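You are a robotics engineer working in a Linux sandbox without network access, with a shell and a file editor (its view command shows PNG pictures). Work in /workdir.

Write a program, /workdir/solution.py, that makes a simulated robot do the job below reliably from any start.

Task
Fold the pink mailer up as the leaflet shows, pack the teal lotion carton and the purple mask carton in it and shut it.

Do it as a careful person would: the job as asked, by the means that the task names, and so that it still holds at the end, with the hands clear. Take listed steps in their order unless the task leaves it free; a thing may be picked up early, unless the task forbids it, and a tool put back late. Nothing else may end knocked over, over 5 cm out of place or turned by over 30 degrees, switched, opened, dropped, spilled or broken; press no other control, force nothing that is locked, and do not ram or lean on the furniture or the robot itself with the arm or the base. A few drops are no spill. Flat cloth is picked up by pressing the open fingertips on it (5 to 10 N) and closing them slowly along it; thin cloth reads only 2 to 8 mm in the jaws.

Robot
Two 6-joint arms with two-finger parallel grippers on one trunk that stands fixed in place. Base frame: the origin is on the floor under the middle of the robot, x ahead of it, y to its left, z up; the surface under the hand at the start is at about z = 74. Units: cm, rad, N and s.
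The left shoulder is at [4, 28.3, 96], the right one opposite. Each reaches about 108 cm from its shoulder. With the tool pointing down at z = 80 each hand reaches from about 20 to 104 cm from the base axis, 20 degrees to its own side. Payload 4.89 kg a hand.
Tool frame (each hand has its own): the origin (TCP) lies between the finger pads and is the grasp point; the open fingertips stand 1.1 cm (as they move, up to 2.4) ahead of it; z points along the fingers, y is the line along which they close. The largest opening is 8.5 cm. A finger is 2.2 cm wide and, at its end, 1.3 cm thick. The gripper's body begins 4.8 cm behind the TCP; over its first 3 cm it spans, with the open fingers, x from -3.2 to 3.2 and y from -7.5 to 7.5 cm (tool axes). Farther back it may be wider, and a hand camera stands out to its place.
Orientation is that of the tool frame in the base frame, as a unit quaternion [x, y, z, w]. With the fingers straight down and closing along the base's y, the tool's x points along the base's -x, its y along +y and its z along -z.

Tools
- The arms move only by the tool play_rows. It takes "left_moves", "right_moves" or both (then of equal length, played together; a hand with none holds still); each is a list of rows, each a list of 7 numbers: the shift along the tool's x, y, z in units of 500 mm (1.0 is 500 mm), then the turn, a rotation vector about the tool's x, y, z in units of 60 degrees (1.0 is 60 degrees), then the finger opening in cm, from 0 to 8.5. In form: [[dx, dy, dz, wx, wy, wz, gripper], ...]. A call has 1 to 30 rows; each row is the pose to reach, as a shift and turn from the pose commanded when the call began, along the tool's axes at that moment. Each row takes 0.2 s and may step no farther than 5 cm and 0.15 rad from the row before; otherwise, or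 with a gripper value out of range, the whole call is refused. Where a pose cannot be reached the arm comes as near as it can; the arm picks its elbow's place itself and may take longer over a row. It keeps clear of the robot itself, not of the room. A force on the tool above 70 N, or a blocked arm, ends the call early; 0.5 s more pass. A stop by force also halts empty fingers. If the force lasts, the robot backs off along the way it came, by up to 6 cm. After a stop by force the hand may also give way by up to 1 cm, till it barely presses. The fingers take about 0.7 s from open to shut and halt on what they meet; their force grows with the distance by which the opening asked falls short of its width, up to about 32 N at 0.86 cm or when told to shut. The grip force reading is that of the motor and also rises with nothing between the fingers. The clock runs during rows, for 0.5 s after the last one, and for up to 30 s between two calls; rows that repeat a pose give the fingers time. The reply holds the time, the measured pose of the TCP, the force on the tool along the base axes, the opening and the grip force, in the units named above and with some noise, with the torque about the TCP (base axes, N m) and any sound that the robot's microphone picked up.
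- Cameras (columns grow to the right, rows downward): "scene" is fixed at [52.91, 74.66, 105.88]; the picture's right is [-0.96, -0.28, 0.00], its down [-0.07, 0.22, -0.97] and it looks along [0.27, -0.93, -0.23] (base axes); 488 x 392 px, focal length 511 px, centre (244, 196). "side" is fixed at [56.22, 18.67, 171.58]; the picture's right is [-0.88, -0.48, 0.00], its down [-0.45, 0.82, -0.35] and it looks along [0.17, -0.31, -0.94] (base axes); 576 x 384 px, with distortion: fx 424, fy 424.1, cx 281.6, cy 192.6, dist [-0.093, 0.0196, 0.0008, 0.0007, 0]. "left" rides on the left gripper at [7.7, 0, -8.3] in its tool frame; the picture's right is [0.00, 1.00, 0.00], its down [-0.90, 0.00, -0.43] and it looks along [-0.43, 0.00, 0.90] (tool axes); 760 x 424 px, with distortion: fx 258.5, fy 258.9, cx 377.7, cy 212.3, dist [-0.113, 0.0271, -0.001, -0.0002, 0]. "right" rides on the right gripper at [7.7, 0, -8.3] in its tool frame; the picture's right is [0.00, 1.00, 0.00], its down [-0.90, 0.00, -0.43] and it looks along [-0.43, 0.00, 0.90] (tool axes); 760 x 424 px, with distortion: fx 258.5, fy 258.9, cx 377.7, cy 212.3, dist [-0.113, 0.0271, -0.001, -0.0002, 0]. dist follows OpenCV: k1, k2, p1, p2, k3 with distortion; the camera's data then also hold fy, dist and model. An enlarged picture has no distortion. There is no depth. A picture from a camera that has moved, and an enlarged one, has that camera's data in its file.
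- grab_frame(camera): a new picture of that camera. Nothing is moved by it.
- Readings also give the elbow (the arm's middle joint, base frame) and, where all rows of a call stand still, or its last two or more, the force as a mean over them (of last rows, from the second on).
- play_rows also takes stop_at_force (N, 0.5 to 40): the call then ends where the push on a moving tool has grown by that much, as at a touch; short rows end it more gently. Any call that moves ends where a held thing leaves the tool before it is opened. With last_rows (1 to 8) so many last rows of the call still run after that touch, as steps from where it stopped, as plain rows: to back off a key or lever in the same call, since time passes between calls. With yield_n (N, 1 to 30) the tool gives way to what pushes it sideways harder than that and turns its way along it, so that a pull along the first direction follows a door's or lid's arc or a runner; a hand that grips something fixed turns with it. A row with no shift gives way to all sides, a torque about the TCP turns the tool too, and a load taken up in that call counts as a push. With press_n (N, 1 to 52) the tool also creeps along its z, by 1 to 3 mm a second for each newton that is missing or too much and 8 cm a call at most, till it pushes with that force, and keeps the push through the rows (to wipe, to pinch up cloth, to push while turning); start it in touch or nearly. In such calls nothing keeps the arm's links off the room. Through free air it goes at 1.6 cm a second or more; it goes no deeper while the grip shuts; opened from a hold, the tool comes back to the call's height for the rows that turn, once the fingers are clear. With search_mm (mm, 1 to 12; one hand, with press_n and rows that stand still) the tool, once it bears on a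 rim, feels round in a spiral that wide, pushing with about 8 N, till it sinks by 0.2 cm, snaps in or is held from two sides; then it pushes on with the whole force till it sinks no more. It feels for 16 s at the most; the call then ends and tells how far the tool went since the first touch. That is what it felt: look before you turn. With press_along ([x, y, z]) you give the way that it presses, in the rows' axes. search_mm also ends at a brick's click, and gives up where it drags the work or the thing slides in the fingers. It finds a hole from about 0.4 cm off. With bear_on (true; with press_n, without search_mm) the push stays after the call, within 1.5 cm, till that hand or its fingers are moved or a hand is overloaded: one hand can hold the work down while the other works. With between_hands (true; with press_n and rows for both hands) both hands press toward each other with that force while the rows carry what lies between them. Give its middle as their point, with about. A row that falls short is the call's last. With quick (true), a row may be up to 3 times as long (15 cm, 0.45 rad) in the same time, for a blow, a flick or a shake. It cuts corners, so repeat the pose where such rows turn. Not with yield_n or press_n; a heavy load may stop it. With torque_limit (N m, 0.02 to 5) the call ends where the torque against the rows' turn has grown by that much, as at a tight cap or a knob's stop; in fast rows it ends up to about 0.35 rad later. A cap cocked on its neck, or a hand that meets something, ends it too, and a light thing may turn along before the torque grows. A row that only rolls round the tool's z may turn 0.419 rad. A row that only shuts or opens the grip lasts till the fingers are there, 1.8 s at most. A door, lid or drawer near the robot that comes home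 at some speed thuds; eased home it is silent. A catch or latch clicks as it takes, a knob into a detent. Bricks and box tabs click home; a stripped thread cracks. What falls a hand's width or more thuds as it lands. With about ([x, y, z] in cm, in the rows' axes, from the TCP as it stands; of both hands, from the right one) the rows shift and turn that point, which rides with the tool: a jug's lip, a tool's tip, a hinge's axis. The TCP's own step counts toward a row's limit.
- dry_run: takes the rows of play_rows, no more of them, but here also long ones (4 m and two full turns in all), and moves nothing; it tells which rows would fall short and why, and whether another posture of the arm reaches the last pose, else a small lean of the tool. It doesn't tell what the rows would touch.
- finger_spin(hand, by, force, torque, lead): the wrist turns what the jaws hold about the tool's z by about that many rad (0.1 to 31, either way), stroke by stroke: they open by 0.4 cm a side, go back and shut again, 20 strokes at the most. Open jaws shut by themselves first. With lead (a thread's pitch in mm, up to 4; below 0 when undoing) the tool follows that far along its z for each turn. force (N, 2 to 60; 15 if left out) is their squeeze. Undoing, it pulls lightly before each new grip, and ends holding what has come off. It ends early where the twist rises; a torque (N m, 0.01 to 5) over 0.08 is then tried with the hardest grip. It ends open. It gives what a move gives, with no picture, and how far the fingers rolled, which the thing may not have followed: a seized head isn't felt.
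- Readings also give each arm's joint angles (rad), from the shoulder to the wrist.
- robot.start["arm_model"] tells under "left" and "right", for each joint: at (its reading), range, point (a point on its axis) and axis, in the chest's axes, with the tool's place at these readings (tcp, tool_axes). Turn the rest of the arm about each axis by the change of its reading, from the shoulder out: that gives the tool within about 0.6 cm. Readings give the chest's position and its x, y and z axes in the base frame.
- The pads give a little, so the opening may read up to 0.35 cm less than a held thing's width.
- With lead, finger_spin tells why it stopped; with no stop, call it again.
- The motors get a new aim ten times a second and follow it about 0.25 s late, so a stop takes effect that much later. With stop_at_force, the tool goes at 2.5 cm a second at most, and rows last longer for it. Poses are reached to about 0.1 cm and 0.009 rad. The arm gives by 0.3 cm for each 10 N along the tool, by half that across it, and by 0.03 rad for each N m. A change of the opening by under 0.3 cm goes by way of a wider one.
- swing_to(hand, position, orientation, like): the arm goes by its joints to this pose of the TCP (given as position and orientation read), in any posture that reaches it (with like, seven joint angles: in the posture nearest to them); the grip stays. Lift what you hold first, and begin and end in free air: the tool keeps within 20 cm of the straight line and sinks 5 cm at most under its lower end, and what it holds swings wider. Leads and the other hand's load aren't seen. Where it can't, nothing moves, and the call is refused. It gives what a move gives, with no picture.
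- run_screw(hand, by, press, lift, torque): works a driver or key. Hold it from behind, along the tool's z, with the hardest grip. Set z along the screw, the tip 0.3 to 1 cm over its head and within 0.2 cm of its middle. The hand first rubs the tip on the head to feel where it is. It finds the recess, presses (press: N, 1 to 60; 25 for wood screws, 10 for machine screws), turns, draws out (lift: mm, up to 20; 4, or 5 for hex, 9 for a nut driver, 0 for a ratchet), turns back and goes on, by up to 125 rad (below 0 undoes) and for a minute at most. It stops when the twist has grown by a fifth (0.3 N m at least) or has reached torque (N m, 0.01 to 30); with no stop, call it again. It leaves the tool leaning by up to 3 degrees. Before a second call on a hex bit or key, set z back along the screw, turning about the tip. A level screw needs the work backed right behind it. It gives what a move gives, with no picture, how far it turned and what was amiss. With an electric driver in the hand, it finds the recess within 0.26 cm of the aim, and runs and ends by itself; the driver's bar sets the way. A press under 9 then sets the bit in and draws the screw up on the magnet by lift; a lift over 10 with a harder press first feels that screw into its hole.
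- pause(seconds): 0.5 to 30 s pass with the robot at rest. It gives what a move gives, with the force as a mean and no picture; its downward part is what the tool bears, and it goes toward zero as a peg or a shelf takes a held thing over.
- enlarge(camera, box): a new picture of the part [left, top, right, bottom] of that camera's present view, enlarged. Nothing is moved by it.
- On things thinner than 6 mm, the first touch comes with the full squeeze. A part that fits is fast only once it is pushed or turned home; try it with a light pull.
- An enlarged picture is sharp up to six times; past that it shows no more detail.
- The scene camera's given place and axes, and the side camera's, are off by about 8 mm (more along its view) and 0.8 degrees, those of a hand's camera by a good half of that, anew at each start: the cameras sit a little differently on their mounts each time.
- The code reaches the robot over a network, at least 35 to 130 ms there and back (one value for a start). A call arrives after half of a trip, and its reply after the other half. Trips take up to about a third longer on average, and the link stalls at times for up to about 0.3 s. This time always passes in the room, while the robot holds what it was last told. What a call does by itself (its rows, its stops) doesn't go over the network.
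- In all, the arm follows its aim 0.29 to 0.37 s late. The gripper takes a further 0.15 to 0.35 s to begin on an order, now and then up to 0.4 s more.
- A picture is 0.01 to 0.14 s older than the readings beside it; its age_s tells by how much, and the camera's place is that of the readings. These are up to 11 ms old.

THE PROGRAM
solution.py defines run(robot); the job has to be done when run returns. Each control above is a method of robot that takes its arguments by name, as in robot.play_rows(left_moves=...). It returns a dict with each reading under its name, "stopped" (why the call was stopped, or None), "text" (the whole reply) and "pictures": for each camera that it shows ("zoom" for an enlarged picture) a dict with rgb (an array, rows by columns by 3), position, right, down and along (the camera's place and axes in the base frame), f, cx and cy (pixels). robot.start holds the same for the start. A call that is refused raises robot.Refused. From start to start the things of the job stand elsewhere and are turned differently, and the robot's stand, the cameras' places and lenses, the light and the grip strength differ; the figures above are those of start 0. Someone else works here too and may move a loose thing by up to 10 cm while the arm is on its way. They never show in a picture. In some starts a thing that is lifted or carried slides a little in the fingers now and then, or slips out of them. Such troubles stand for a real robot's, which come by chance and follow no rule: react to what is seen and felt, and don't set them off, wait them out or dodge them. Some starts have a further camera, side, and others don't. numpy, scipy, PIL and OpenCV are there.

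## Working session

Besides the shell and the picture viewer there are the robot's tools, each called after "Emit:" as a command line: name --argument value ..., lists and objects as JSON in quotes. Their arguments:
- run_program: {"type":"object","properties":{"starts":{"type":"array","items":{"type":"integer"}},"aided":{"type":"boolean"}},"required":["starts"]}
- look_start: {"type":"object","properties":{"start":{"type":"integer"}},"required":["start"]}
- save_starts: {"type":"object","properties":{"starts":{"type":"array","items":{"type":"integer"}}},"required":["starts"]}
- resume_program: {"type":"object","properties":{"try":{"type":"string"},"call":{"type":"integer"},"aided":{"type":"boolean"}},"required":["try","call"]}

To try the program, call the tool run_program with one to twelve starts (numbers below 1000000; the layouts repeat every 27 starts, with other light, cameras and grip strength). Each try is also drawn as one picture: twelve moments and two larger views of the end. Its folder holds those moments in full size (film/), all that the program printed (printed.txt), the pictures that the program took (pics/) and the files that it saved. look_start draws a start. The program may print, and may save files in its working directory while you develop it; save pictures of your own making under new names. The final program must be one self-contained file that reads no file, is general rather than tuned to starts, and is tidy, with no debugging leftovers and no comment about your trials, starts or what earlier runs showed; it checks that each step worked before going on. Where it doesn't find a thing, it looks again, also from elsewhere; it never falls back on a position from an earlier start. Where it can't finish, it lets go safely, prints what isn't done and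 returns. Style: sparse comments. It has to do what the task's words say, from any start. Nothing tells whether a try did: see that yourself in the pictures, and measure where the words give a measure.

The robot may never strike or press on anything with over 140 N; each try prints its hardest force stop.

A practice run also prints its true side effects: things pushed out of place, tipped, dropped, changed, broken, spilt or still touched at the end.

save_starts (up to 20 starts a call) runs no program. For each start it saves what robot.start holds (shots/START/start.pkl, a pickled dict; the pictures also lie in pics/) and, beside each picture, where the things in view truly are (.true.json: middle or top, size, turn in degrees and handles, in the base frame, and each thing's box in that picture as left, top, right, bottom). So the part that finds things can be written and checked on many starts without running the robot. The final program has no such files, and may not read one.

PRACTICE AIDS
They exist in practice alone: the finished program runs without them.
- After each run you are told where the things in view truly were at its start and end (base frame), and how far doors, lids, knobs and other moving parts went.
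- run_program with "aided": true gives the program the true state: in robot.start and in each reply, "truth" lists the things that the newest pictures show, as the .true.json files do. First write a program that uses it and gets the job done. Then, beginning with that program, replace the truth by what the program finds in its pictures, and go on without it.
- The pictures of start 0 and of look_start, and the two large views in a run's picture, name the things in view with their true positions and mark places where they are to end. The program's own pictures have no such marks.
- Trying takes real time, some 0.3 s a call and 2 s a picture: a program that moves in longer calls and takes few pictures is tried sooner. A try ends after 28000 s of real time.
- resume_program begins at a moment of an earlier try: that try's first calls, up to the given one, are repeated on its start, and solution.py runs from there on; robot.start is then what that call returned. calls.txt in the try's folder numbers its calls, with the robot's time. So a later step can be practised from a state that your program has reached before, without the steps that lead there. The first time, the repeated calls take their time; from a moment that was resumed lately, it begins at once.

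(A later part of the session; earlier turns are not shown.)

Emit:
run_program --starts '[0,4,6,13,14,17,18,21,22,23]' --aided true

```text
start 0: the program crashed; ended at 701 s after 406 calls; force stops 0; side effects: care box front is still touched; picture: runs/061_start0/film.png
truly, at the start (base frame, cm): pink mailer middle [77.7, -6.1, 74.3], turned -59.0 degrees; teal lotion carton middle [76.9, 20.4, 74.9], turned -165.0 degrees; pink mailer inside top [78.0, -5.9, 74.4], turned -59.0 degrees; purple mask carton middle [69.4, -35.1, 74.9], turned -21.0 degrees; pink mailer left inner wall middle [68.1, 9.8, 74.1], turned to 0.0 degrees (shut 90.0, open 0.0); pink mailer left wall top middle [69.8, 6.9, 74.1], turned to 0.1 degrees (shut 90.0, open 0.0); pink mailer right front ear middle [76.4, -19.5, 74.4], turned to -0.0 degrees (shut 90.0, open 0.0); pink mailer left outer wall middle [71.5, 4.0, 74.1], turned to 0.7 degrees (shut 90.0, open 0.0); pink mailer front wall middle [70.7, -10.4, 74.3], turned to 0.0 degrees (shut 90.0, open 0.0); pink mailer left front ear middle [65.2, -1.1, 74.2], turned to 0.9 degrees (shut 90.0, open 0.0); pink mailer left back ear middle [79.0, 7.2, 74.2], turned to 0.9 degrees (shut 90.0, open 0.0); teal colour bowl middle [70.3, -53.0, 76.6], turned 20.0 degrees; pink mailer right outer wall middle [83.9, -16.3, 74.4], turned to -0.6 degrees (shut 90.0, open 0.0); pink mailer right wall top middle [85.6, -19.2, 74.4], turned to -0.2 degrees (shut 90.0, open 0.0); pink mailer right inner wall middle [87.3, -22.0, 74.4], turned to -0.1 degrees (shut 90.0, open 0.0); clamp bar middle [78.0, 44.8, 75.4], turned 0.0 degrees
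truly, at the end (base frame, cm): pink mailer middle [64.8, -30.0, 74.2], turned -43.0 degrees; teal lotion carton middle [76.3, 20.4, 74.9], turned -167.0 degrees; pink mailer inside top [65.1, -29.7, 74.4], turned -43.0 degrees; purple mask carton middle [63.8, -41.4, 74.9], turned -44.0 degrees; pink mailer front wall middle [61.5, -33.5, 77.2], turned to 96.5 degrees (shut 90.0, open 0.0); pink mailer right front ear middle [69.4, -40.8, 77.2], turned to 0.2 degrees (shut 90.0, open 0.0); pink mailer left front ear middle [53.6, -26.1, 77.0], turned to 0.4 degrees (shut 90.0, open 0.0); pink mailer right outer wall middle [73.5, -38.1, 74.3], turned to -0.6 degrees (shut 90.0, open 0.0); pink mailer back wall middle [70.4, -24.0, 74.3], turned to -0.7 degrees (shut 90.0, open 0.0); pink mailer left outer wall middle [56.1, -21.8, 74.1], turned to 0.1 degrees (shut 90.0, open 0.0); pink mailer right wall top middle [76.0, -40.4, 74.3], turned to -0.2 degrees (shut 90.0, open 0.0); pink mailer left wall top middle [53.6, -19.5, 74.1], turned to -0.0 degrees (shut 90.0, open 0.0); pink mailer right back ear middle [78.2, -31.4, 74.4], turned to -0.1 degrees (shut 90.0, open 0.0); pink mailer left back ear middle [62.5, -16.7, 74.2], turned to 1.1 degrees (shut 90.0, open 0.0); pink mailer right inner wall middle [78.4, -42.6, 74.3], turned to -0.2 degrees (shut 90.0, open 0.0); pink mailer left inner wall middle [51.2, -17.3, 74.1], turned to -0.1 degrees (shut 90.0, open 0.0)
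truly, parts that move: pink mailer left inner wall turns from 90 (shut) to 0 (open) degrees: 0 at the start, -0.1 to 0.6 on the way, -0.1 at the end; pink mailer left wall top turns from 90 (shut) to 0 (open) degrees: 0.1 at the start, 0 to 0.5 on the way, -0 at the end; pink mailer right front ear turns from 90 (shut) to 0 (open) degrees: -0 at the start, -0 to 0.2 on the way, 0.2 at the end; pink mailer left outer wall turns from 90 (shut) to 0 (open) degrees: 0.7 at the start, -0.7 to 1.1 on the way, 0.1 at the end; pink mailer front wall turns from 90 (shut) to 0 (open) degrees: 0 at the start, 0 to 99.9 on the way, 96.5 at the end; pink mailer left front ear turns from 90 (shut) to 0 (open) degrees: 0.9 at the start, 0.4 to 0.9 on the way, 0.4 at the end; pink mailer left back ear turns from 90 (shut) to 0 (open) degrees: 0.9 at the start, 0.8 to 1.4 on the way, 1.1 at the end; pink mailer right outer wall turns from 90 (shut) to 0 (open) degrees: -0.6 at the start, -1.7 to 0 on the way, -0.6 at the end
call limit

start 4: the program ran to its end; ended at 357 s after 248 calls; force stops 1, the hardest at 70 N; side effects: none; picture: runs/061_start4/film.png
truly, at the start (base frame, cm): pink mailer middle [73.4, -2.7, 74.2], turned -25.0 degrees; teal lotion carton middle [73.1, 35.2, 74.9], turned -97.0 degrees; pink mailer inside top [73.6, -2.4, 74.4], turned -25.0 degrees; purple mask carton middle [79.9, -31.2, 74.9], turned 82.0 degrees; pink mailer left lid wing middle [71.4, 16.2, 74.3], turned to -0.0 degrees (shut 90.0, open 0.0); pink mailer left back ear middle [67.2, 9.2, 74.3], turned to -0.0 degrees (shut 90.0, open 0.0); pink mailer left inner wall middle [56.7, 5.2, 74.3], turned to 0.0 degrees (shut 90.0, open 0.0); pink mailer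 left wall top middle [59.6, 3.8, 74.2], turned to 0.1 degrees (shut 90.0, open 0.0); pink mailer left outer wall middle [62.7, 2.4, 74.2], turned to 0.1 degrees (shut 90.0, open 0.0); pink mailer lid middle [80.4, 12.0, 74.3], turned to -0.5 degrees (shut 90.0, open 0.0); pink mailer back wall middle [77.0, 4.7, 74.3], turned to -1.1 degrees (shut 90.0, open 0.0); pink mailer front wall middle [69.9, -10.1, 74.2], turned to 1.1 degrees (shut 90.0, open 0.0); pink mailer tuck flap middle [83.7, 18.9, 74.2], turned to 0.0 degrees (shut 90.0, open 0.0); pink mailer left front ear middle [60.3, -5.4, 74.2], turned to 0.2 degrees (shut 90.0, open 0.0); clamp bar middle [73.0, 44.8, 75.4], turned 0.0 degrees; pink mailer right front ear middle [79.7, -14.6, 74.2], turned to 0.2 degrees (shut 90.0, open 0.0)
truly, at the end (base frame, cm): pink mailer middle [90.2, -8.3, 74.2], turned -1.0 degrees; teal lotion carton middle [73.1, 35.2, 74.9], turned -97.0 degrees; pink mailer inside top [90.2, -7.9, 74.3], turned -1.0 degrees; purple mask carton middle [79.9, -31.2, 74.9], turned 82.0 degrees; clamp bar middle [73.0, 44.8, 75.4], turned 0.0 degrees; teal colour bowl middle [65.3, -53.0, 76.6], turned 20.0 degrees; pink mailer left inner wall middle [72.8, -8.0, 76.6], turned to 53.4 degrees (shut 90.0, open 0.0); clamp bar middle [73.0, 49.0, 75.4], turned 0.0 degrees; bar rest middle [73.0, 49.0, 74.5], turned 0.0 degrees; pink mailer left front ear middle [79.3, -16.1, 74.2], turned to 0.2 degrees (shut 90.0, open 0.0); clamp bar middle [73.0, 53.2, 75.4], turned 0.0 degrees; pink mailer left wall top middle [74.9, -8.0, 74.2], turned to 0.7 degrees (shut 90.0, open 0.0)
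truly, parts that move: pink mailer left lid wing turns from 90 (shut) to 0 (open) degrees: -0 at the start, -0 to 0.3 on the way, 0.3 at the end; pink mailer left back ear turns from 90 (shut) to 0 (open) degrees: -0 at the start, -0 to 0.3 on the way, 0.3 at the end; pink mailer left inner wall turns from 90 (shut) to 0 (open) degrees: 0 at the start, 0 to 91.7 on the way, 53.4 at the end; pink mailer left wall top turns from 90 (shut) to 0 (open) degrees: 0.1 at the start, -2.4 to 10.3 on the way, 0.7 at the end; pink mailer left outer wall turns from 90 (shut) to 0 (open) degrees: 0.1 at the start, -0.2 to 5.8 on the way, 0 at the end; pink mailer lid turns from 90 (shut) to 0 (open) degrees: -0.5 at the start, -0.6 to -0 on the way, 0 at the end; pink mailer back wall turns from 90 (shut) to 0 (open) degrees: -1.1 at the start, -1.3 to 0 on the way, 0 at the end; pink mailer front wall turns from 90 (shut) to 0 (open) degrees: 1.1 at the start, -0 to 1.5 on the way, 0 at the end
free the blank from the leaflet: the card is not between the fingers
free the blank from the leaflet: the leaflet is out of reach
free the blank from the leaflet: the leaflet is out of reach
Stopped: could not free the blank from the leaflet. Not done: fold the back wall up, fold the front wall up.

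start 6: the program crashed; ended at 701 s after 429 calls; force stops 0; side effects: care box is still touched; care box front is still touched; care leaflet is still touched; picture: runs/061_start6/film.png
truly, at the start (base frame, cm): pink mailer middle [69.4, -6.4, 74.2], turned -95.0 degrees; teal lotion carton middle [64.9, 23.5, 74.9], turned 62.0 degrees; pink mailer inside top [69.8, -6.4, 74.4], turned -95.0 degrees; purple mask carton middle [83.8, -29.3, 74.9], turned 132.0 degrees; clamp bar middle [73.0, 39.8, 75.4], turned 0.0 degrees; pink mailer left inner wall middle [71.0, 12.1, 74.3], turned to -0.2 degrees (shut 90.0, open 0.0); clamp bar middle [73.0, 44.0, 75.4], turned 0.0 degrees; bar rest middle [73.0, 44.0, 74.5], turned 0.0 degrees; pink mailer left wall top middle [70.7, 8.8, 74.3], turned to -0.2 degrees (shut 90.0, open 0.0); clamp bar middle [73.0, 48.2, 75.4], turned 0.0 degrees; pink mailer left outer wall middle [70.5, 5.5, 74.3], turned to -0.4 degrees (shut 90.0, open 0.0); pink mailer left front ear middle [62.3, 5.0, 74.3], turned to -0.1 degrees (shut 90.0, open 0.0); pink mailer left back ear middle [78.4, 3.6, 74.3], turned to -0.0 degrees (shut 90.0, open 0.0); pink mailer right front ear middle [60.5, -16.4, 74.2], turned to 1.0 degrees (shut 90.0, open 0.0); pink mailer right wall top middle [68.1, -21.6, 74.1], turned to 0.1 degrees (shut 90.0, open 0.0); pink mailer right inner wall middle [67.8, -24.9, 74.1], turned to 0.1 degrees (shut 90.0, open 0.0)
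truly, at the end (base frame, cm): pink mailer middle [61.2, 6.3, 74.3], turned -108.0 degrees; teal lotion carton middle [62.2, 32.3, 74.9], turned 62.0 degrees; pink mailer inside top [61.5, 6.2, 74.4], turned -108.0 degrees; purple mask carton middle [83.8, -29.3, 74.9], turned 132.0 degrees; pink mailer front wall middle [56.6, 7.8, 77.3], turned to 97.2 degrees (shut 90.0, open 0.0); pink mailer left front ear middle [60.0, 18.0, 77.4], turned to -0.1 degrees (shut 90.0, open 0.0); pink mailer tuck flap middle [83.9, -1.2, 74.3], turned to 0.9 degrees (shut 90.0, open 0.0); pink mailer left lid wing middle [79.7, 10.6, 74.8], turned to 11.0 degrees (shut 90.0, open 0.0); pink mailer left outer wall middle [64.9, 17.6, 74.4], turned to -0.6 degrees (shut 90.0, open 0.0); pink mailer lid middle [76.6, 1.2, 74.3], turned to -0.1 degrees (shut 90.0, open 0.0); pink mailer right front ear middle [53.2, -2.4, 77.0], turned to 0.4 degrees (shut 90.0, open 0.0); pink mailer back wall middle [69.0, 3.7, 74.3], turned to 0.3 degrees (shut 90.0, open 0.0); pink mailer left wall top middle [66.0, 20.8, 74.4], turned to -0.2 degrees (shut 90.0, open 0.0); pink mailer right outer wall middle [57.4, -5.0, 74.2], turned to 0.8 degrees (shut 90.0, open 0.0); mailer leaflet middle [99.9, -2.1, 87.3], turned -66.0 degrees; pink mailer left back ear middle [72.2, 14.0, 74.4], turned to -0.0 degrees (shut 90.0, open 0.0)
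truly, parts that move: pink mailer left inner wall turns from 90 (shut) to 0 (open) degrees: -0.2 at the start, -0.3 to 1.1 on the way, -0 at the end; pink mailer left wall top turns from 90 (shut) to 0 (open) degrees: -0.2 at the start, -0.3 to 0.7 on the way, -0.2 at the end; pink mailer left outer wall turns from 90 (shut) to 0 (open) degrees: -0.4 at the start, -2.5 to 0.2 on the way, -0.6 at the end; pink mailer left front ear turns from 90 (shut) to 0 (open) degrees: -0.1 at the start, -0.1 to -0.1 on the way, -0.1 at the end; pink mailer left back ear turns from 90 (shut) to 0 (open) degrees: -0 at the start, -0.1 to -0 on the way, -0 at the end; pink mailer right front ear turns from 90 (shut) to 0 (open) degrees: 1 at the start, 0.4 to 1 on the way, 0.4 at the end; pink mailer right wall top turns from 90 (shut) to 0 (open) degrees: 0.1 at the start, -0.1 to 0.5 on the way, 0.1 at the end; pink mailer right inner wall turns from 90 (shut) to 0 (open) degrees: 0.1 at the start, 0 to 0.6 on the way, -0 at the end
call limit

start 13: the program crashed; ended at 700 s after 286 calls; force stops 0; side effects: care box is still touched; care box front is still touched; care leaflet is still touched; picture: runs/061_start13/film.png
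truly, at the start (base frame, cm): pink mailer middle [77.7, 0.1, 74.2], turned -127.0 degrees; teal lotion carton middle [69.3, 29.1, 74.9], turned -63.0 degrees; pink mailer inside top [78.0, -0.1, 74.4], turned -127.0 degrees; purple mask carton middle [77.3, -27.7, 74.9], turned -30.0 degrees; pink mailer left front ear middle [77.7, 13.6, 74.2], turned to -0.0 degrees (shut 90.0, open 0.0); clamp bar middle [73.0, 54.8, 75.4], turned 0.0 degrees; teal colour bowl middle [65.3, -43.0, 76.6], turned 20.0 degrees; tint tray middle [67.5, -69.0, 76.6], turned -90.0 degrees; pink mailer front wall middle [71.1, 5.1, 74.2], turned to 0.1 degrees (shut 90.0, open 0.0); clamp bar middle [73.0, 59.0, 75.4], turned 0.0 degrees; bar rest middle [73.0, 59.0, 74.5], turned 0.0 degrees; pink mailer left wall top middle [86.9, 12.3, 74.2], turned to 0.2 degrees (shut 90.0, open 0.0); pink mailer left inner wall middle [88.9, 14.9, 74.2], turned to 0.4 degrees (shut 90.0, open 0.0); pink mailer left outer wall middle [84.8, 9.6, 74.2], turned to -0.7 degrees (shut 90.0, open 0.0)
truly, at the end (base frame, cm): pink mailer middle [61.9, 0.6, 74.3], turned -134.0 degrees; teal lotion carton middle [70.8, 36.1, 74.9], turned 0.0 degrees; pink mailer inside top [62.2, 0.3, 74.5], turned -134.0 degrees; purple mask carton middle [77.1, -28.3, 74.9], turned -23.0 degrees; pink mailer front wall middle [58.4, 3.9, 77.4], turned to 95.0 degrees (shut 90.0, open 0.0); pink mailer left front ear middle [65.8, 11.7, 77.4], turned to 0.2 degrees (shut 90.0, open 0.0); pink mailer left lid wing middle [80.5, -3.4, 74.3], turned to -0.5 degrees (shut 90.0, open 0.0); pink mailer tuck flap middle [79.3, -15.9, 74.4], turned to 1.0 degrees (shut 90.0, open 0.0); pink mailer lid middle [73.7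, -10.6, 74.3], turned to 0.8 degrees (shut 90.0, open 0.0); pink mailer left outer wall middle [70.1, 9.2, 74.4], turned to -0.1 degrees (shut 90.0, open 0.0); pink mailer left wall top middle [72.5, 11.6, 74.4], turned to -0.0 degrees (shut 90.0, open 0.0); pink mailer left back ear middle [75.2, 2.8, 74.2], turned to -0.0 degrees (shut 90.0, open 0.0); pink mailer back wall middle [67.9, -5.1, 74.2], turned to 1.4 degrees (shut 90.0, open 0.0); pink mailer right front ear middle [51.0, -3.9, 77.3], turned to 0.2 degrees (shut 90.0, open 0.0); pink mailer left inner wall middle [74.7, 14.0, 74.4], turned to 0.1 degrees (shut 90.0, open 0.0); pink mailer right outer wall middle [53.7, -8.1, 74.3], turned to 0.3 degrees (shut 90.0, open 0.0)
truly, parts that move: pink mailer left front ear turns from 90 (shut) to 0 (open) degrees: -0 at the start, -0.1 to 0.3 on the way, 0.2 at the end; pink mailer front wall turns from 90 (shut) to 0 (open) degrees: 0.1 at the start, 0 to 99.7 on the way, 95 at the end; pink mailer left wall top turns from 90 (shut) to 0 (open) degrees: 0.2 at the start, 0 to 0.8 on the way, -0 at the end; pink mailer left inner wall turns from 90 (shut) to 0 (open) degrees: 0.4 at the start, -0 to 1.2 on the way, 0.1 at the end; pink mailer left outer wall turns from 90 (shut) to 0 (open) degrees: -0.7 at the start, -3 to 0.2 on the way, -0.1 at the end; pink mailer right inner wall turns from 90 (shut) to 0 (open) degrees: 0.1 at the start, 0 to 0.1 on the way, 0 at the end; pink mailer right wall top turns from 90 (shut) to 0 (open) degrees: 0.2 at the start, 0 to 0.2 on the way, 0 at the end; pink mailer right outer wall turns from 90 (shut) to 0 (open) degrees: -0.2 at the start, -1.3 to 0.4 on the way, 0.3 at the end
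call limit

start 14: the program crashed; ended at 701 s after 486 calls; force stops 0; side effects: care box right inner is still touched; care leaflet is still touched; picture: runs/061_start14/film.png
truly, at the start (base frame, cm): pink mailer middle [81.1, 16.7, 74.2], turned 160.0 degrees; teal lotion carton middle [88.4, 36.0, 74.9], turned -43.0 degrees; pink mailer inside top [80.9, 16.3, 74.3], turned 160.0 degrees; purple mask carton middle [98.8, -16.2, 74.9], turned -4.0 degrees; pink mailer right inner wall middle [63.6, 23.1, 74.2], turned to -0.0 degrees (shut 90.0, open 0.0); pink mailer right wall top middle [66.7, 22.0, 74.2], turned to -0.0 degrees (shut 90.0, open 0.0); pink mailer right front ear middle [73.8, 27.9, 74.2], turned to -0.0 degrees (shut 90.0, open 0.0); pink mailer right outer wall middle [69.9, 20.8, 74.2], turned to -0.0 degrees (shut 90.0, open 0.0); pink mailer right back ear middle [68.2, 12.8, 74.2], turned to 0.1 degrees (shut 90.0, open 0.0); pink mailer front wall middle [83.9, 24.3, 74.2], turned to -0.2 degrees (shut 90.0, open 0.0); clamp bar middle [83.0, 59.8, 75.4], turned 0.0 degrees; pink mailer right lid wing middle [66.1, 4.9, 74.2], turned to 0.1 degrees (shut 90.0, open 0.0)
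truly, at the end (base frame, cm): pink mailer middle [71.7, 21.4, 74.2], turned 157.0 degrees; teal lotion carton middle [88.4, 36.0, 74.9], turned -43.0 degrees; pink mailer inside top [71.5, 21.0, 74.4], turned 157.0 degrees; purple mask carton middle [99.1, -18.6, 74.9], turned -3.0 degrees; pink mailer right inner wall middle [57.4, 27.3, 77.3], turned to 85.2 degrees (shut 90.0, open 0.0); pink mailer right wall top middle [57.6, 27.2, 74.3], turned to 6.8 degrees (shut 90.0, open 0.0); pink mailer left inner wall middle [88.9, 14.2, 74.4], turned to 1.6 degrees (shut 90.0, open 0.0); pink mailer right outer wall middle [60.7, 25.9, 74.2], turned to 0.0 degrees (shut 90.0, open 0.0); pink mailer left wall top middle [85.8, 15.5, 74.3], turned to 0.4 degrees (shut 90.0, open 0.0); pink mailer left outer wall middle [82.7, 16.8, 74.2], turned to -0.0 degrees (shut 90.0, open 0.0); pink mailer right front ear middle [64.9, 32.9, 74.4], turned to -0.2 degrees (shut 90.0, open 0.0); pink mailer right back ear middle [58.7, 18.1, 74.2], turned to 0.3 degrees (shut 90.0, open 0.0); pink mailer left front ear middle [84.7, 24.7, 74.4], turned to -0.4 degrees (shut 90.0, open 0.0); mailer leaflet middle [99.7, 7.3, 87.3], turned -86.0 degrees; pink mailer left back ear middle [78.5, 9.8, 74.2], turned to 0.8 degrees (shut 90.0, open 0.0); pink mailer front wall middle [74.8, 28.9, 74.4], turned to -0.2 degrees (shut 90.0, open 0.0)
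truly, parts that move: pink mailer right inner wall turns from 90 (shut) to 0 (open) degrees: -0 at the start, -0 to 91.9 on the way, 85.2 at the end; pink mailer right wall top turns from 90 (shut) to 0 (open) degrees: -0 at the start, -0 to 12.4 on the way, 6.8 at the end; pink mailer right front ear turns from 90 (shut) to 0 (open) degrees: -0 at the start, -0.9 to 0.7 on the way, -0.2 at the end; pink mailer right outer wall turns from 90 (shut) to 0 (open) degrees: -0 at the start, -2.9 to 5.2 on the way, 0 at the end; pink mailer right back ear turns from 90 (shut) to 0 (open) degrees: 0.1 at the start, 0.1 to 0.5 on the way, 0.3 at the end; pink mailer front wall turns from 90 (shut) to 0 (open) degrees: -0.2 at the start, -1 to 0.1 on the way, -0.2 at the end; pink mailer right lid wing turns from 90 (shut) to 0 (open) degrees: 0.1 at the start, 0.1 to 0.5 on the way, 0.2 at the end; pink mailer tuck flap turns from 90 (shut) to 0 (open) degrees: 0 at the start, -0.4 to 0.6 on the way, 0.3 at the end
call limit

start 17: the program ran to its end; ended at 126 s after 89 calls; force stops 0; side effects: none; picture: runs/061_start17/film.png
truly, at the start (base frame, cm): pink mailer middle [79.0, 14.4, 74.3], turned -81.0 degrees; teal lotion carton middle [70.0, 39.8, 74.9], turned -93.0 degrees; pink mailer inside top [79.4, 14.5, 74.4], turned -81.0 degrees; purple mask carton middle [67.3, -12.7, 74.9], turned -46.0 degrees; pink mailer left inner wall middle [76.1, 32.8, 74.3], turned to -0.0 degrees (shut 90.0, open 0.0); pink mailer left front ear middle [69.4, 23.8, 74.2], turned to -0.0 degrees (shut 90.0, open 0.0); pink mailer left wall top middle [76.6, 29.5, 74.3], turned to -0.1 degrees (shut 90.0, open 0.0); clamp bar middle [78.0,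 59.8, 75.4], turned 0.0 degrees; pink mailer right front ear middle [72.6, 2.5, 74.2], turned to 0.1 degrees (shut 90.0, open 0.0); pink mailer left outer wall middle [77.1, 26.2, 74.3], turned to -0.4 degrees (shut 90.0, open 0.0); clamp bar middle [78.0, 64.0, 75.4], turned 0.0 degrees; bar rest middle [78.0, 64.0, 74.5], turned 0.0 degrees; clamp bar middle [78.0, 68.2, 75.4], turned 0.0 degrees; pink mailer front wall middle [70.9, 13.1, 74.2], turned to 0.0 degrees (shut 90.0, open 0.0); pink mailer right inner wall middle [81.8, -4.0, 74.2], turned to -0.0 degrees (shut 90.0, open 0.0); pink mailer right wall top middle [81.3, -0.7, 74.2], turned to -0.0 degrees (shut 90.0, open 0.0)
truly, at the end (base frame, cm): pink mailer middle [79.0, 14.5, 74.3], turned -81.0 degrees; teal lotion carton middle [76.0, 42.0, 74.9], turned -180.0 degrees; pink mailer inside top [79.4, 14.5, 74.4], turned -81.0 degrees; purple mask carton middle [69.8, -12.1, 74.9], turned 0.0 degrees; teal colour bowl middle [70.3, -38.0, 76.6], turned 20.0 degrees; pink mailer left front ear middle [69.4, 23.9, 74.3], turned to -0.0 degrees (shut 90.0, open 0.0); pink mailer left inner wall middle [76.2, 32.8, 74.3], turned to -0.0 degrees (shut 90.0, open 0.0); pink mailer left wall top middle [76.7, 29.6, 74.3], turned to -0.1 degrees (shut 90.0, open 0.0); pink mailer left outer wall middle [77.2, 26.2, 74.3], turned to -0.4 degrees (shut 90.0, open 0.0); pink mailer front wall middle [70.9, 13.2, 74.2], turned to 0.0 degrees (shut 90.0, open 0.0); pink mailer right front ear middle [72.6, 2.6, 74.2], turned to 0.2 degrees (shut 90.0, open 0.0); pink mailer left back ear middle [85.3, 26.3, 74.4], turned to -0.0 degrees (shut 90.0, open 0.0); pink mailer right inner wall middle [81.8,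 -3.9, 74.2], turned to -0.0 degrees (shut 90.0, open 0.0); clamp bar middle [78.0, 59.8, 75.4], turned 0.0 degrees; pink colour bowl middle [87.3, -39.0, 76.6], turned -20.0 degrees; pink mailer right wall top middle [81.3, -0.6, 74.2], turned to -0.0 degrees (shut 90.0, open 0.0)
truly, parts that move: pink mailer left inner wall turns from 90 (shut) to 0 (open) degrees: -0 at the start, -0 to -0 on the way, -0 at the end; pink mailer left front ear turns from 90 (shut) to 0 (open) degrees: -0 at the start, -0 to -0 on the way, -0 at the end; pink mailer left wall top turns from 90 (shut) to 0 (open) degrees: -0.1 at the start, -0.1 to -0.1 on the way, -0.1 at the end; pink mailer right front ear turns from 90 (shut) to 0 (open) degrees: 0.1 at the start, 0.1 to 0.2 on the way, 0.2 at the end; pink mailer left outer wall turns from 90 (shut) to 0 (open) degrees: -0.4 at the start, -0.4 to -0.4 on the way, -0.4 at the end; pink mailer front wall turns from 90 (shut) to 0 (open) degrees: 0 at the start, 0 to 0 on the way, 0 at the end; pink mailer right inner wall turns from 90 (shut) to 0 (open) degrees: -0 at the start, -0 to -0 on the way, -0 at the end; pink mailer right wall top turns from 90 (shut) to 0 (open) degrees: -0 at the start, -0 to -0 on the way, -0 at the end
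Stopped: could not move the purple mask carton aside. Not done: fold the back wall up, fold the front wall up.

start 18: the program crashed; ended at 701 s after 232 calls; force stops 0; side effects: care box left inner is still touched; picture: runs/061_start18/film.png
truly, at the start (base frame, cm): pink mailer middle [79.7, -14.8, 74.3], turned -17.0 degrees; teal lotion carton middle [72.8, 18.6, 74.9], turned -29.0 degrees; pink mailer inside top [79.8, -14.4, 74.4], turned -17.0 degrees; purple mask carton middle [70.1, -33.6, 74.9], turned -5.0 degrees; pink mailer left lid wing middle [75.0, 3.6, 74.5], turned to -0.0 degrees (shut 90.0, open 0.0); pink mailer left inner wall middle [61.9, -9.4, 74.3], turned to -0.0 degrees (shut 90.0, open 0.0); pink mailer left back ear middle [71.8, -4.0, 74.4], turned to -0.0 degrees (shut 90.0, open 0.0); pink mailer left wall top middle [65.1, -10.4, 74.3], turned to -0.0 degrees (shut 90.0, open 0.0); teal colour bowl middle [65.3, -48.0, 76.6], turned 20.0 degrees; pink mailer left front ear middle [67.1, -19.4, 74.2], turned to 0.0 degrees (shut 90.0, open 0.0); pink mailer left outer wall middle [68.3, -11.4, 74.3], turned to -0.0 degrees (shut 90.0, open 0.0); pink mailer front wall middle [77.3, -22.6, 74.2], turned to 0.6 degrees (shut 90.0, open 0.0); pink mailer lid middle [84.4, 0.7, 74.5], turned to -0.0 degrees (shut 90.0, open 0.0); pink mailer tuck flap middle [86.7, 8.0, 74.5], turned to -0.0 degrees (shut 90.0, open 0.0); pink mailer back wall middle [82.1, -7.0, 74.4], turned to -0.4 degrees (shut 90.0, open 0.0); pink colour bowl middle [82.3, -49.0, 76.6], turned -20.0 degrees
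truly, at the end (base frame, cm): pink mailer middle [71.8, -15.2, 74.2], turned -12.0 degrees; teal lotion carton middle [72.8, 18.6, 74.9], turned -29.0 degrees; pink mailer inside top [71.9, -14.8, 74.4], turned -12.0 degrees; purple mask carton middle [70.1, -33.6, 74.9], turned -5.0 degrees; pink mailer left inner wall middle [57.0, -12.0, 77.6], turned to 84.7 degrees (shut 90.0, open 0.0); pink mailer left wall top middle [56.9, -11.9, 74.5], turned to 11.7 degrees (shut 90.0, open 0.0); pink mailer left outer wall middle [60.2, -12.7, 74.3], turned to 2.1 degrees (shut 90.0, open 0.0); pink mailer left front ear middle [59.6, -20.8, 74.2], turned to 0.3 degrees (shut 90.0, open 0.0); pink mailer right inner wall middle [89.9, -19.1, 74.4], turned to 2.6 degrees (shut 90.0, open 0.0); pink mailer right wall top middle [86.7, -18.4, 74.2], turned to 0.9 degrees (shut 90.0, open 0.0); pink mailer right outer wall middle [83.4, -17.7, 74.2], turned to -0.0 degrees (shut 90.0, open 0.0); pink mailer left back ear middle [63.0, -5.0, 74.3], turned to -0.0 degrees (shut 90.0, open 0.0); pink mailer right back ear middle [84.0, -9.6, 74.3], turned to -0.0 degrees (shut 90.0, open 0.0); pink mailer right front ear middle [80.6, -25.3, 74.2], turned to 0.6 degrees (shut 90.0, open 0.0); pink mailer front wall middle [70.1, -23.2, 74.2], turned to 1.0 degrees (shut 90.0, open 0.0); mailer leaflet middle [100.1, -1.7, 87.3], turned -88.0 degrees
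truly, parts that move: pink mailer left lid wing turns from 90 (shut) to 0 (open) degrees: -0 at the start, -0 to 0.1 on the way, 0.1 at the end; pink mailer left inner wall turns from 90 (shut) to 0 (open) degrees: -0 at the start, -0 to 85.3 on the way, 84.7 at the end; pink mailer left back ear turns from 90 (shut) to 0 (open) degrees: -0 at the start, -0 to -0 on the way, -0 at the end; pink mailer left wall top turns from 90 (shut) to 0 (open) degrees: -0 at the start, -0 to 16.6 on the way, 11.7 at the end; pink mailer left front ear turns from 90 (shut) to 0 (open) degrees: 0 at the start, 0 to 0.6 on the way, 0.3 at the end; pink mailer left outer wall turns from 90 (shut) to 0 (open) degrees: -0 at the start, -0.2 to 2.5 on the way, 2.1 at the end; pink mailer front wall turns from 90 (shut) to 0 (open) degrees: 0.6 at the start, 0.6 to 1.3 on the way, 1 at the end; pink mailer lid turns from 90 (shut) to 0 (open) degrees: -0 at the start, -0.4 to 1.8 on the way, -0.4 at the end
call limit

start 21: the program ran to its end; ended at 453 s after 225 calls; force stops 1, the hardest at 70 N; side effects: none; picture: runs/061_start21/film.png
truly, at the start (base frame, cm): pink mailer middle [79.8, -11.3, 74.2], turned -42.0 degrees; teal lotion carton middle [74.8, 21.8, 74.9], turned 128.0 degrees; pink mailer inside top [80.1, -11.0, 74.4], turned -42.0 degrees; purple mask carton middle [84.3, -35.9, 74.9], turned 76.0 degrees; teal colour bowl middle [70.3, -53.0, 76.6], turned 20.0 degrees; pink mailer left inner wall middle [66.0, 1.1, 74.3], turned to 0.1 degrees (shut 90.0, open 0.0); pink mailer left lid wing middle [83.3, 7.4, 74.2], turned to -0.0 degrees (shut 90.0, open 0.0); pink mailer left back ear middle [77.2, 1.9, 74.3], turned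 to -0.0 degrees (shut 90.0, open 0.0); pink mailer left wall top middle [68.4, -1.1, 74.2], turned to 0.0 degrees (shut 90.0, open 0.0); pink mailer left outer wall middle [71.0, -3.3, 74.2], turned to 0.0 degrees (shut 90.0, open 0.0); pink mailer right front ear middle [82.4, -24.5, 74.2], turned to 0.3 degrees (shut 90.0, open 0.0); pink mailer front wall middle [74.4, -17.4, 74.2], turned to 0.8 degrees (shut 90.0, open 0.0); pink colour bowl middle [87.3, -54.0, 76.6], turned -20.0 degrees; clamp bar middle [78.0, 44.8, 75.4], turned 0.0 degrees; pink mailer left front ear middle [66.4, -10.1, 74.2], turned to 0.2 degrees (shut 90.0, open 0.0); pink mailer lid middle [90.7, 0.8, 74.2], turned to -0.4 degrees (shut 90.0, open 0.0)
truly, at the end (base frame, cm): pink mailer middle [66.6, -0.6, 74.2], turned -87.0 degrees; teal lotion carton middle [75.8, 27.9, 74.9], turned 180.0 degrees; pink mailer inside top [67.0, -0.6, 74.3], turned -87.0 degrees; purple mask carton middle [74.4, -39.9, 74.9], turned 0.0 degrees; pink mailer left lid wing middle [72.0, 9.6, 85.2], turned to 0.6 degrees (shut 90.0, open 0.0); pink mailer left inner wall middle [65.7, 17.8, 75.1], turned to 16.1 degrees (shut 90.0, open 0.0); pink mailer right lid wing middle [73.0, -10.2, 85.2], turned to 0.4 degrees (shut 90.0, open 0.0); pink mailer right front ear middle [61.5, -11.6, 77.0], turned to -12.7 degrees (shut 90.0, open 0.0); pink mailer left front ear middle [60.4, 9.8, 77.0], turned to -12.7 degrees (shut 90.0, open 0.0); pink mailer right inner wall middle [67.6, -19.2, 74.2], turned to 0.2 degrees (shut 90.0, open 0.0); pink mailer left wall top middle [65.9, 14.7, 74.2], turned to 1.9 degrees (shut 90.0, open 0.0); pink mailer right wall top middle [67.4, -15.9, 74.2], turned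 to 1.0 degrees (shut 90.0, open 0.0); pink mailer left outer wall middle [66.0, 11.3, 74.2], turned to -0.0 degrees (shut 90.0, open 0.0); pink mailer right outer wall middle [67.3, -12.5, 74.1], turned to 0.0 degrees (shut 90.0, open 0.0); pink mailer left back ear middle [71.9, 10.4, 77.0], turned to -10.7 degrees (shut 90.0, open 0.0); pink mailer right back ear middle [73.0, -11.0, 77.0], turned to -10.6 degrees (shut 90.0, open 0.0)
truly, parts that move: pink mailer left inner wall turns from 90 (shut) to 0 (open) degrees: 0.1 at the start, -0.2 to 90.5 on the way, 16.1 at the end; pink mailer left lid wing turns from 90 (shut) to 0 (open) degrees: -0 at the start, -0.2 to 1.3 on the way, 0.6 at the end; pink mailer left back ear turns from 90 (shut) to 0 (open) degrees: -0 at the start, -24.6 to 0.9 on the way, -10.7 at the end; pink mailer left wall top turns from 90 (shut) to 0 (open) degrees: 0 at the start, -2.7 to 12.2 on the way, 1.9 at the end; pink mailer left outer wall turns from 90 (shut) to 0 (open) degrees: 0 at the start, -1.6 to 0.9 on the way, -0 at the end; pink mailer right front ear turns from 90 (shut) to 0 (open) degrees: 0.3 at the start, -27.8 to 1.7 on the way, -12.7 at the end; pink mailer front wall turns from 90 (shut) to 0 (open) degrees: 0.8 at the start, -0 to 148.4 on the way, 88.2 at the end; pink mailer left front ear turns from 90 (shut) to 0 (open) degrees: 0.2 at the start, -27.8 to 1.8 on the way, -12.7 at the end
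free the blank from the leaflet: a move was stopped: stopped in row 3 (right hand): the force on the tool passed its limit at 70 N (the readings are from after the stop); the commanded pose is now the measured one
The mailer is folded, packed and shut.

start 22: the program ran to its end; ended at 397 s after 210 calls; force stops 0; side effects: none; picture: runs/061_start22/film.png
truly, at the start (base frame, cm): pink mailer middle [75.5, 1.2, 74.2], turned -69.0 degrees; teal lotion carton middle [72.1, 31.4, 74.9], turned 124.0 degrees; pink mailer inside top [75.9, 1.3, 74.4], turned -69.0 degrees; purple mask carton middle [84.4, -27.0, 74.9], turned 89.0 degrees; pink mailer left inner wall middle [69.0, 18.6, 74.1], turned to -0.0 degrees (shut 90.0, open 0.0); pink mailer right front ear middle [71.7, -11.7, 74.4], turned to -0.0 degrees (shut 90.0, open 0.0); pink mailer left wall top middle [70.1, 15.5, 74.1], turned to 0.0 degrees (shut 90.0, open 0.0); clamp bar middle [73.0, 44.8, 75.4], turned 0.0 degrees; pink mailer left front ear middle [64.2, 8.4, 74.2], turned to 0.7 degrees (shut 90.0, open 0.0); pink mailer left outer wall middle [71.3, 12.3, 74.1], turned to 0.7 degrees (shut 90.0, open 0.0); clamp bar middle [73.0, 49.0, 75.4], turned 0.0 degrees; pink mailer front wall middle [67.9, -1.7, 74.2], turned to -0.0 degrees (shut 90.0, open 0.0); bar rest middle [73.0, 49.0, 74.5], turned 0.0 degrees; pink mailer right wall top middle [80.9, -13.2, 74.3], turned to -0.0 degrees (shut 90.0, open 0.0); pink mailer right inner wall middle [82.0, -16.2, 74.2], turned to -0.0 degrees (shut 90.0, open 0.0); pink mailer right outer wall middle [79.7, -10.0, 74.3], turned to -1.3 degrees (shut 90.0, open 0.0)
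truly, at the end (base frame, cm): pink mailer middle [80.9, -0.3, 74.3], turned -57.0 degrees; teal lotion carton middle [72.1, 31.4, 74.9], turned 124.0 degrees; pink mailer inside top [81.2, -0.1, 74.4], turned -57.0 degrees; purple mask carton middle [76.1, -38.0, 74.9], turned -180.0 degrees; pink mailer left inner wall middle [70.7, 15.2, 74.2], turned to 0.1 degrees (shut 90.0, open 0.0); clamp bar middle [73.0, 44.8, 75.4], turned 0.0 degrees; teal colour bowl middle [65.3, -53.0, 76.6], turned 20.0 degrees; pink mailer left wall top middle [72.5, 12.4, 74.2], turned to 0.3 degrees (shut 90.0, open 0.0); clamp bar middle [73.0, 49.0, 75.4], turned 0.0 degrees; bar rest middle [73.0, 49.0, 74.5], turned 0.0 degrees; pink mailer left outer wall middle [74.3, 9.6, 74.2], turned to 0.7 degrees (shut 90.0, open 0.0); pink mailer left front ear middle [68.2, 4.2, 74.2], turned to 0.9 degrees (shut 90.0, open 0.0); clamp bar middle [73.0, 53.2, 75.4], turned 0.0 degrees; pink mailer right front ear middle [80.1, -13.7, 74.4], turned to -1.2 degrees (shut 90.0, open 0.0); pink mailer front wall middle [74.1, -4.8, 74.3], turned to 0.1 degrees (shut 90.0, open 0.0)
truly, parts that move: pink mailer left inner wall turns from 90 (shut) to 0 (open) degrees: -0 at the start, -0 to 0.9 on the way, 0.1 at the end; pink mailer right front ear turns from 90 (shut) to 0 (open) degrees: -0 at the start, -3.4 to 1 on the way, -1.2 at the end; pink mailer left wall top turns from 90 (shut) to 0 (open) degrees: 0 at the start, -0.9 to 1.1 on the way, 0.3 at the end; pink mailer left front ear turns from 90 (shut) to 0 (open) degrees: 0.7 at the start, 0.7 to 1.2 on the way, 0.9 at the end; pink mailer left outer wall turns from 90 (shut) to 0 (open) degrees: 0.7 at the start, -0.1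 to 1.1 on the way, 0.7 at the end; pink mailer front wall turns from 90 (shut) to 0 (open) degrees: -0 at the start, -0.5 to 0.2 on the way, 0.1 at the end; pink mailer right wall top turns from 90 (shut) to 0 (open) degrees: -0 at the start, -0.5 to 0.8 on the way, 0.2 at the end; pink mailer right inner wall turns from 90 (shut) to 0 (open) degrees: -0 at the start, -0.4 to 1.5 on the way, 0.5 at the end
free the blank from the leaflet: the blank does not slide
free the blank from the leaflet: the blank does not slide
free the blank from the leaflet: something lies on the blank
Stopped: could not free the blank from the leaflet. Not done: fold the back wall up, fold the front wall up.

start 23: the program ran to its end; ended at 635 s after 377 calls; force stops 1, the hardest at 70 N; side effects: none; picture: runs/061_start23/film.png
truly, at the start (base frame, cm): pink mailer middle [80.5, 20.6, 74.3], turned -137.0 degrees; teal lotion carton middle [70.3, 46.1, 74.9], turned 68.0 degrees; pink mailer inside top [80.8, 20.3, 74.5], turned -137.0 degrees; purple mask carton middle [67.7, -4.5, 74.9], turned -128.0 degrees; clamp bar middle [73.0, 54.8, 75.4], turned 0.0 degrees; pink mailer right inner wall middle [66.8, 8.0, 74.2], turned to 0.1 degrees (shut 90.0, open 0.0); clamp bar middle [73.0, 59.0, 75.4], turned 0.0 degrees; bar rest middle [73.0, 59.0, 74.5], turned 0.0 degrees; pink mailer right wall top middle [69.2, 10.2, 74.2], turned to 0.1 degrees (shut 90.0, open 0.0); pink mailer front wall middle [75.0, 26.6, 74.3], turned to 0.0 degrees (shut 90.0, open 0.0); clamp bar middle [73.0, 63.2, 75.4], turned 0.0 degrees; pink mailer right front ear middle [67.1, 19.2, 74.2], turned to 1.1 degrees (shut 90.0, open 0.0); pink mailer right outer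 wall middle [71.7, 12.5, 74.2], turned to 1.0 degrees (shut 90.0, open 0.0); pink mailer left front ear middle [82.9, 33.8, 74.5], turned to -0.0 degrees (shut 90.0, open 0.0); pink mailer right back ear middle [78.0, 7.3, 74.2], turned to 1.2 degrees (shut 90.0, open 0.0); pink mailer right lid wing middle [84.2, 1.9, 74.2], turned to 0.7 degrees (shut 90.0, open 0.0)
truly, at the end (base frame, cm): pink mailer middle [24.5, 38.2, 4.6], turned -37.0 degrees; teal lotion carton middle [70.6, 47.9, 74.9], turned 73.0 degrees; pink mailer inside top [24.2, 37.9, 4.5], turned -37.0 degrees; purple mask carton middle [76.7, -24.0, 74.9], turned 180.0 degrees; teal colour bowl middle [65.3, -43.0, 76.6], turned 20.0 degrees; clamp bar middle [73.0, 54.8, 75.4], turned 0.0 degrees; pink colour bowl middle [82.3, -44.0, 76.6], turned -20.0 degrees
truly, parts that move: pink mailer right inner wall turns from 90 (shut) to 0 (open) degrees: 0.1 at the start, -0.1 to 0.2 on the way, -0.1 at the end; pink mailer right wall top turns from 90 (shut) to 0 (open) degrees: 0.1 at the start, -0.1 to 0.6 on the way, -0.1 at the end; pink mailer front wall turns from 90 (shut) to 0 (open) degrees: 0 at the start, 0 to 99.1 on the way, 55.2 at the end; pink mailer right front ear turns from 90 (shut) to 0 (open) degrees: 1.1 at the start, 0.3 to 1.4 on the way, 0.3 at the end; pink mailer right outer wall turns from 90 (shut) to 0 (open) degrees: 1 at the start, -0.9 to 1.6 on the way, -0.2 at the end; pink mailer left front ear turns from 90 (shut) to 0 (open) degrees: -0 at the start, -0 to 1.4 on the way, 0.4 at the end; pink mailer right back ear turns from 90 (shut) to 0 (open) degrees: 1.2 at the start, 0 to 1.6 on the way, 0.7 at the end; pink mailer right lid wing turns from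 90 (shut) to 0 (open) degrees: 0.7 at the start, -0.4 to 0.9 on the way, 0.4 at the end
fold the back wall up: the mailer is not found in the shape expected
Stopped: the mailer is not found in the shape expected. Not done: fold the back wall up, fold the front wall up.
```

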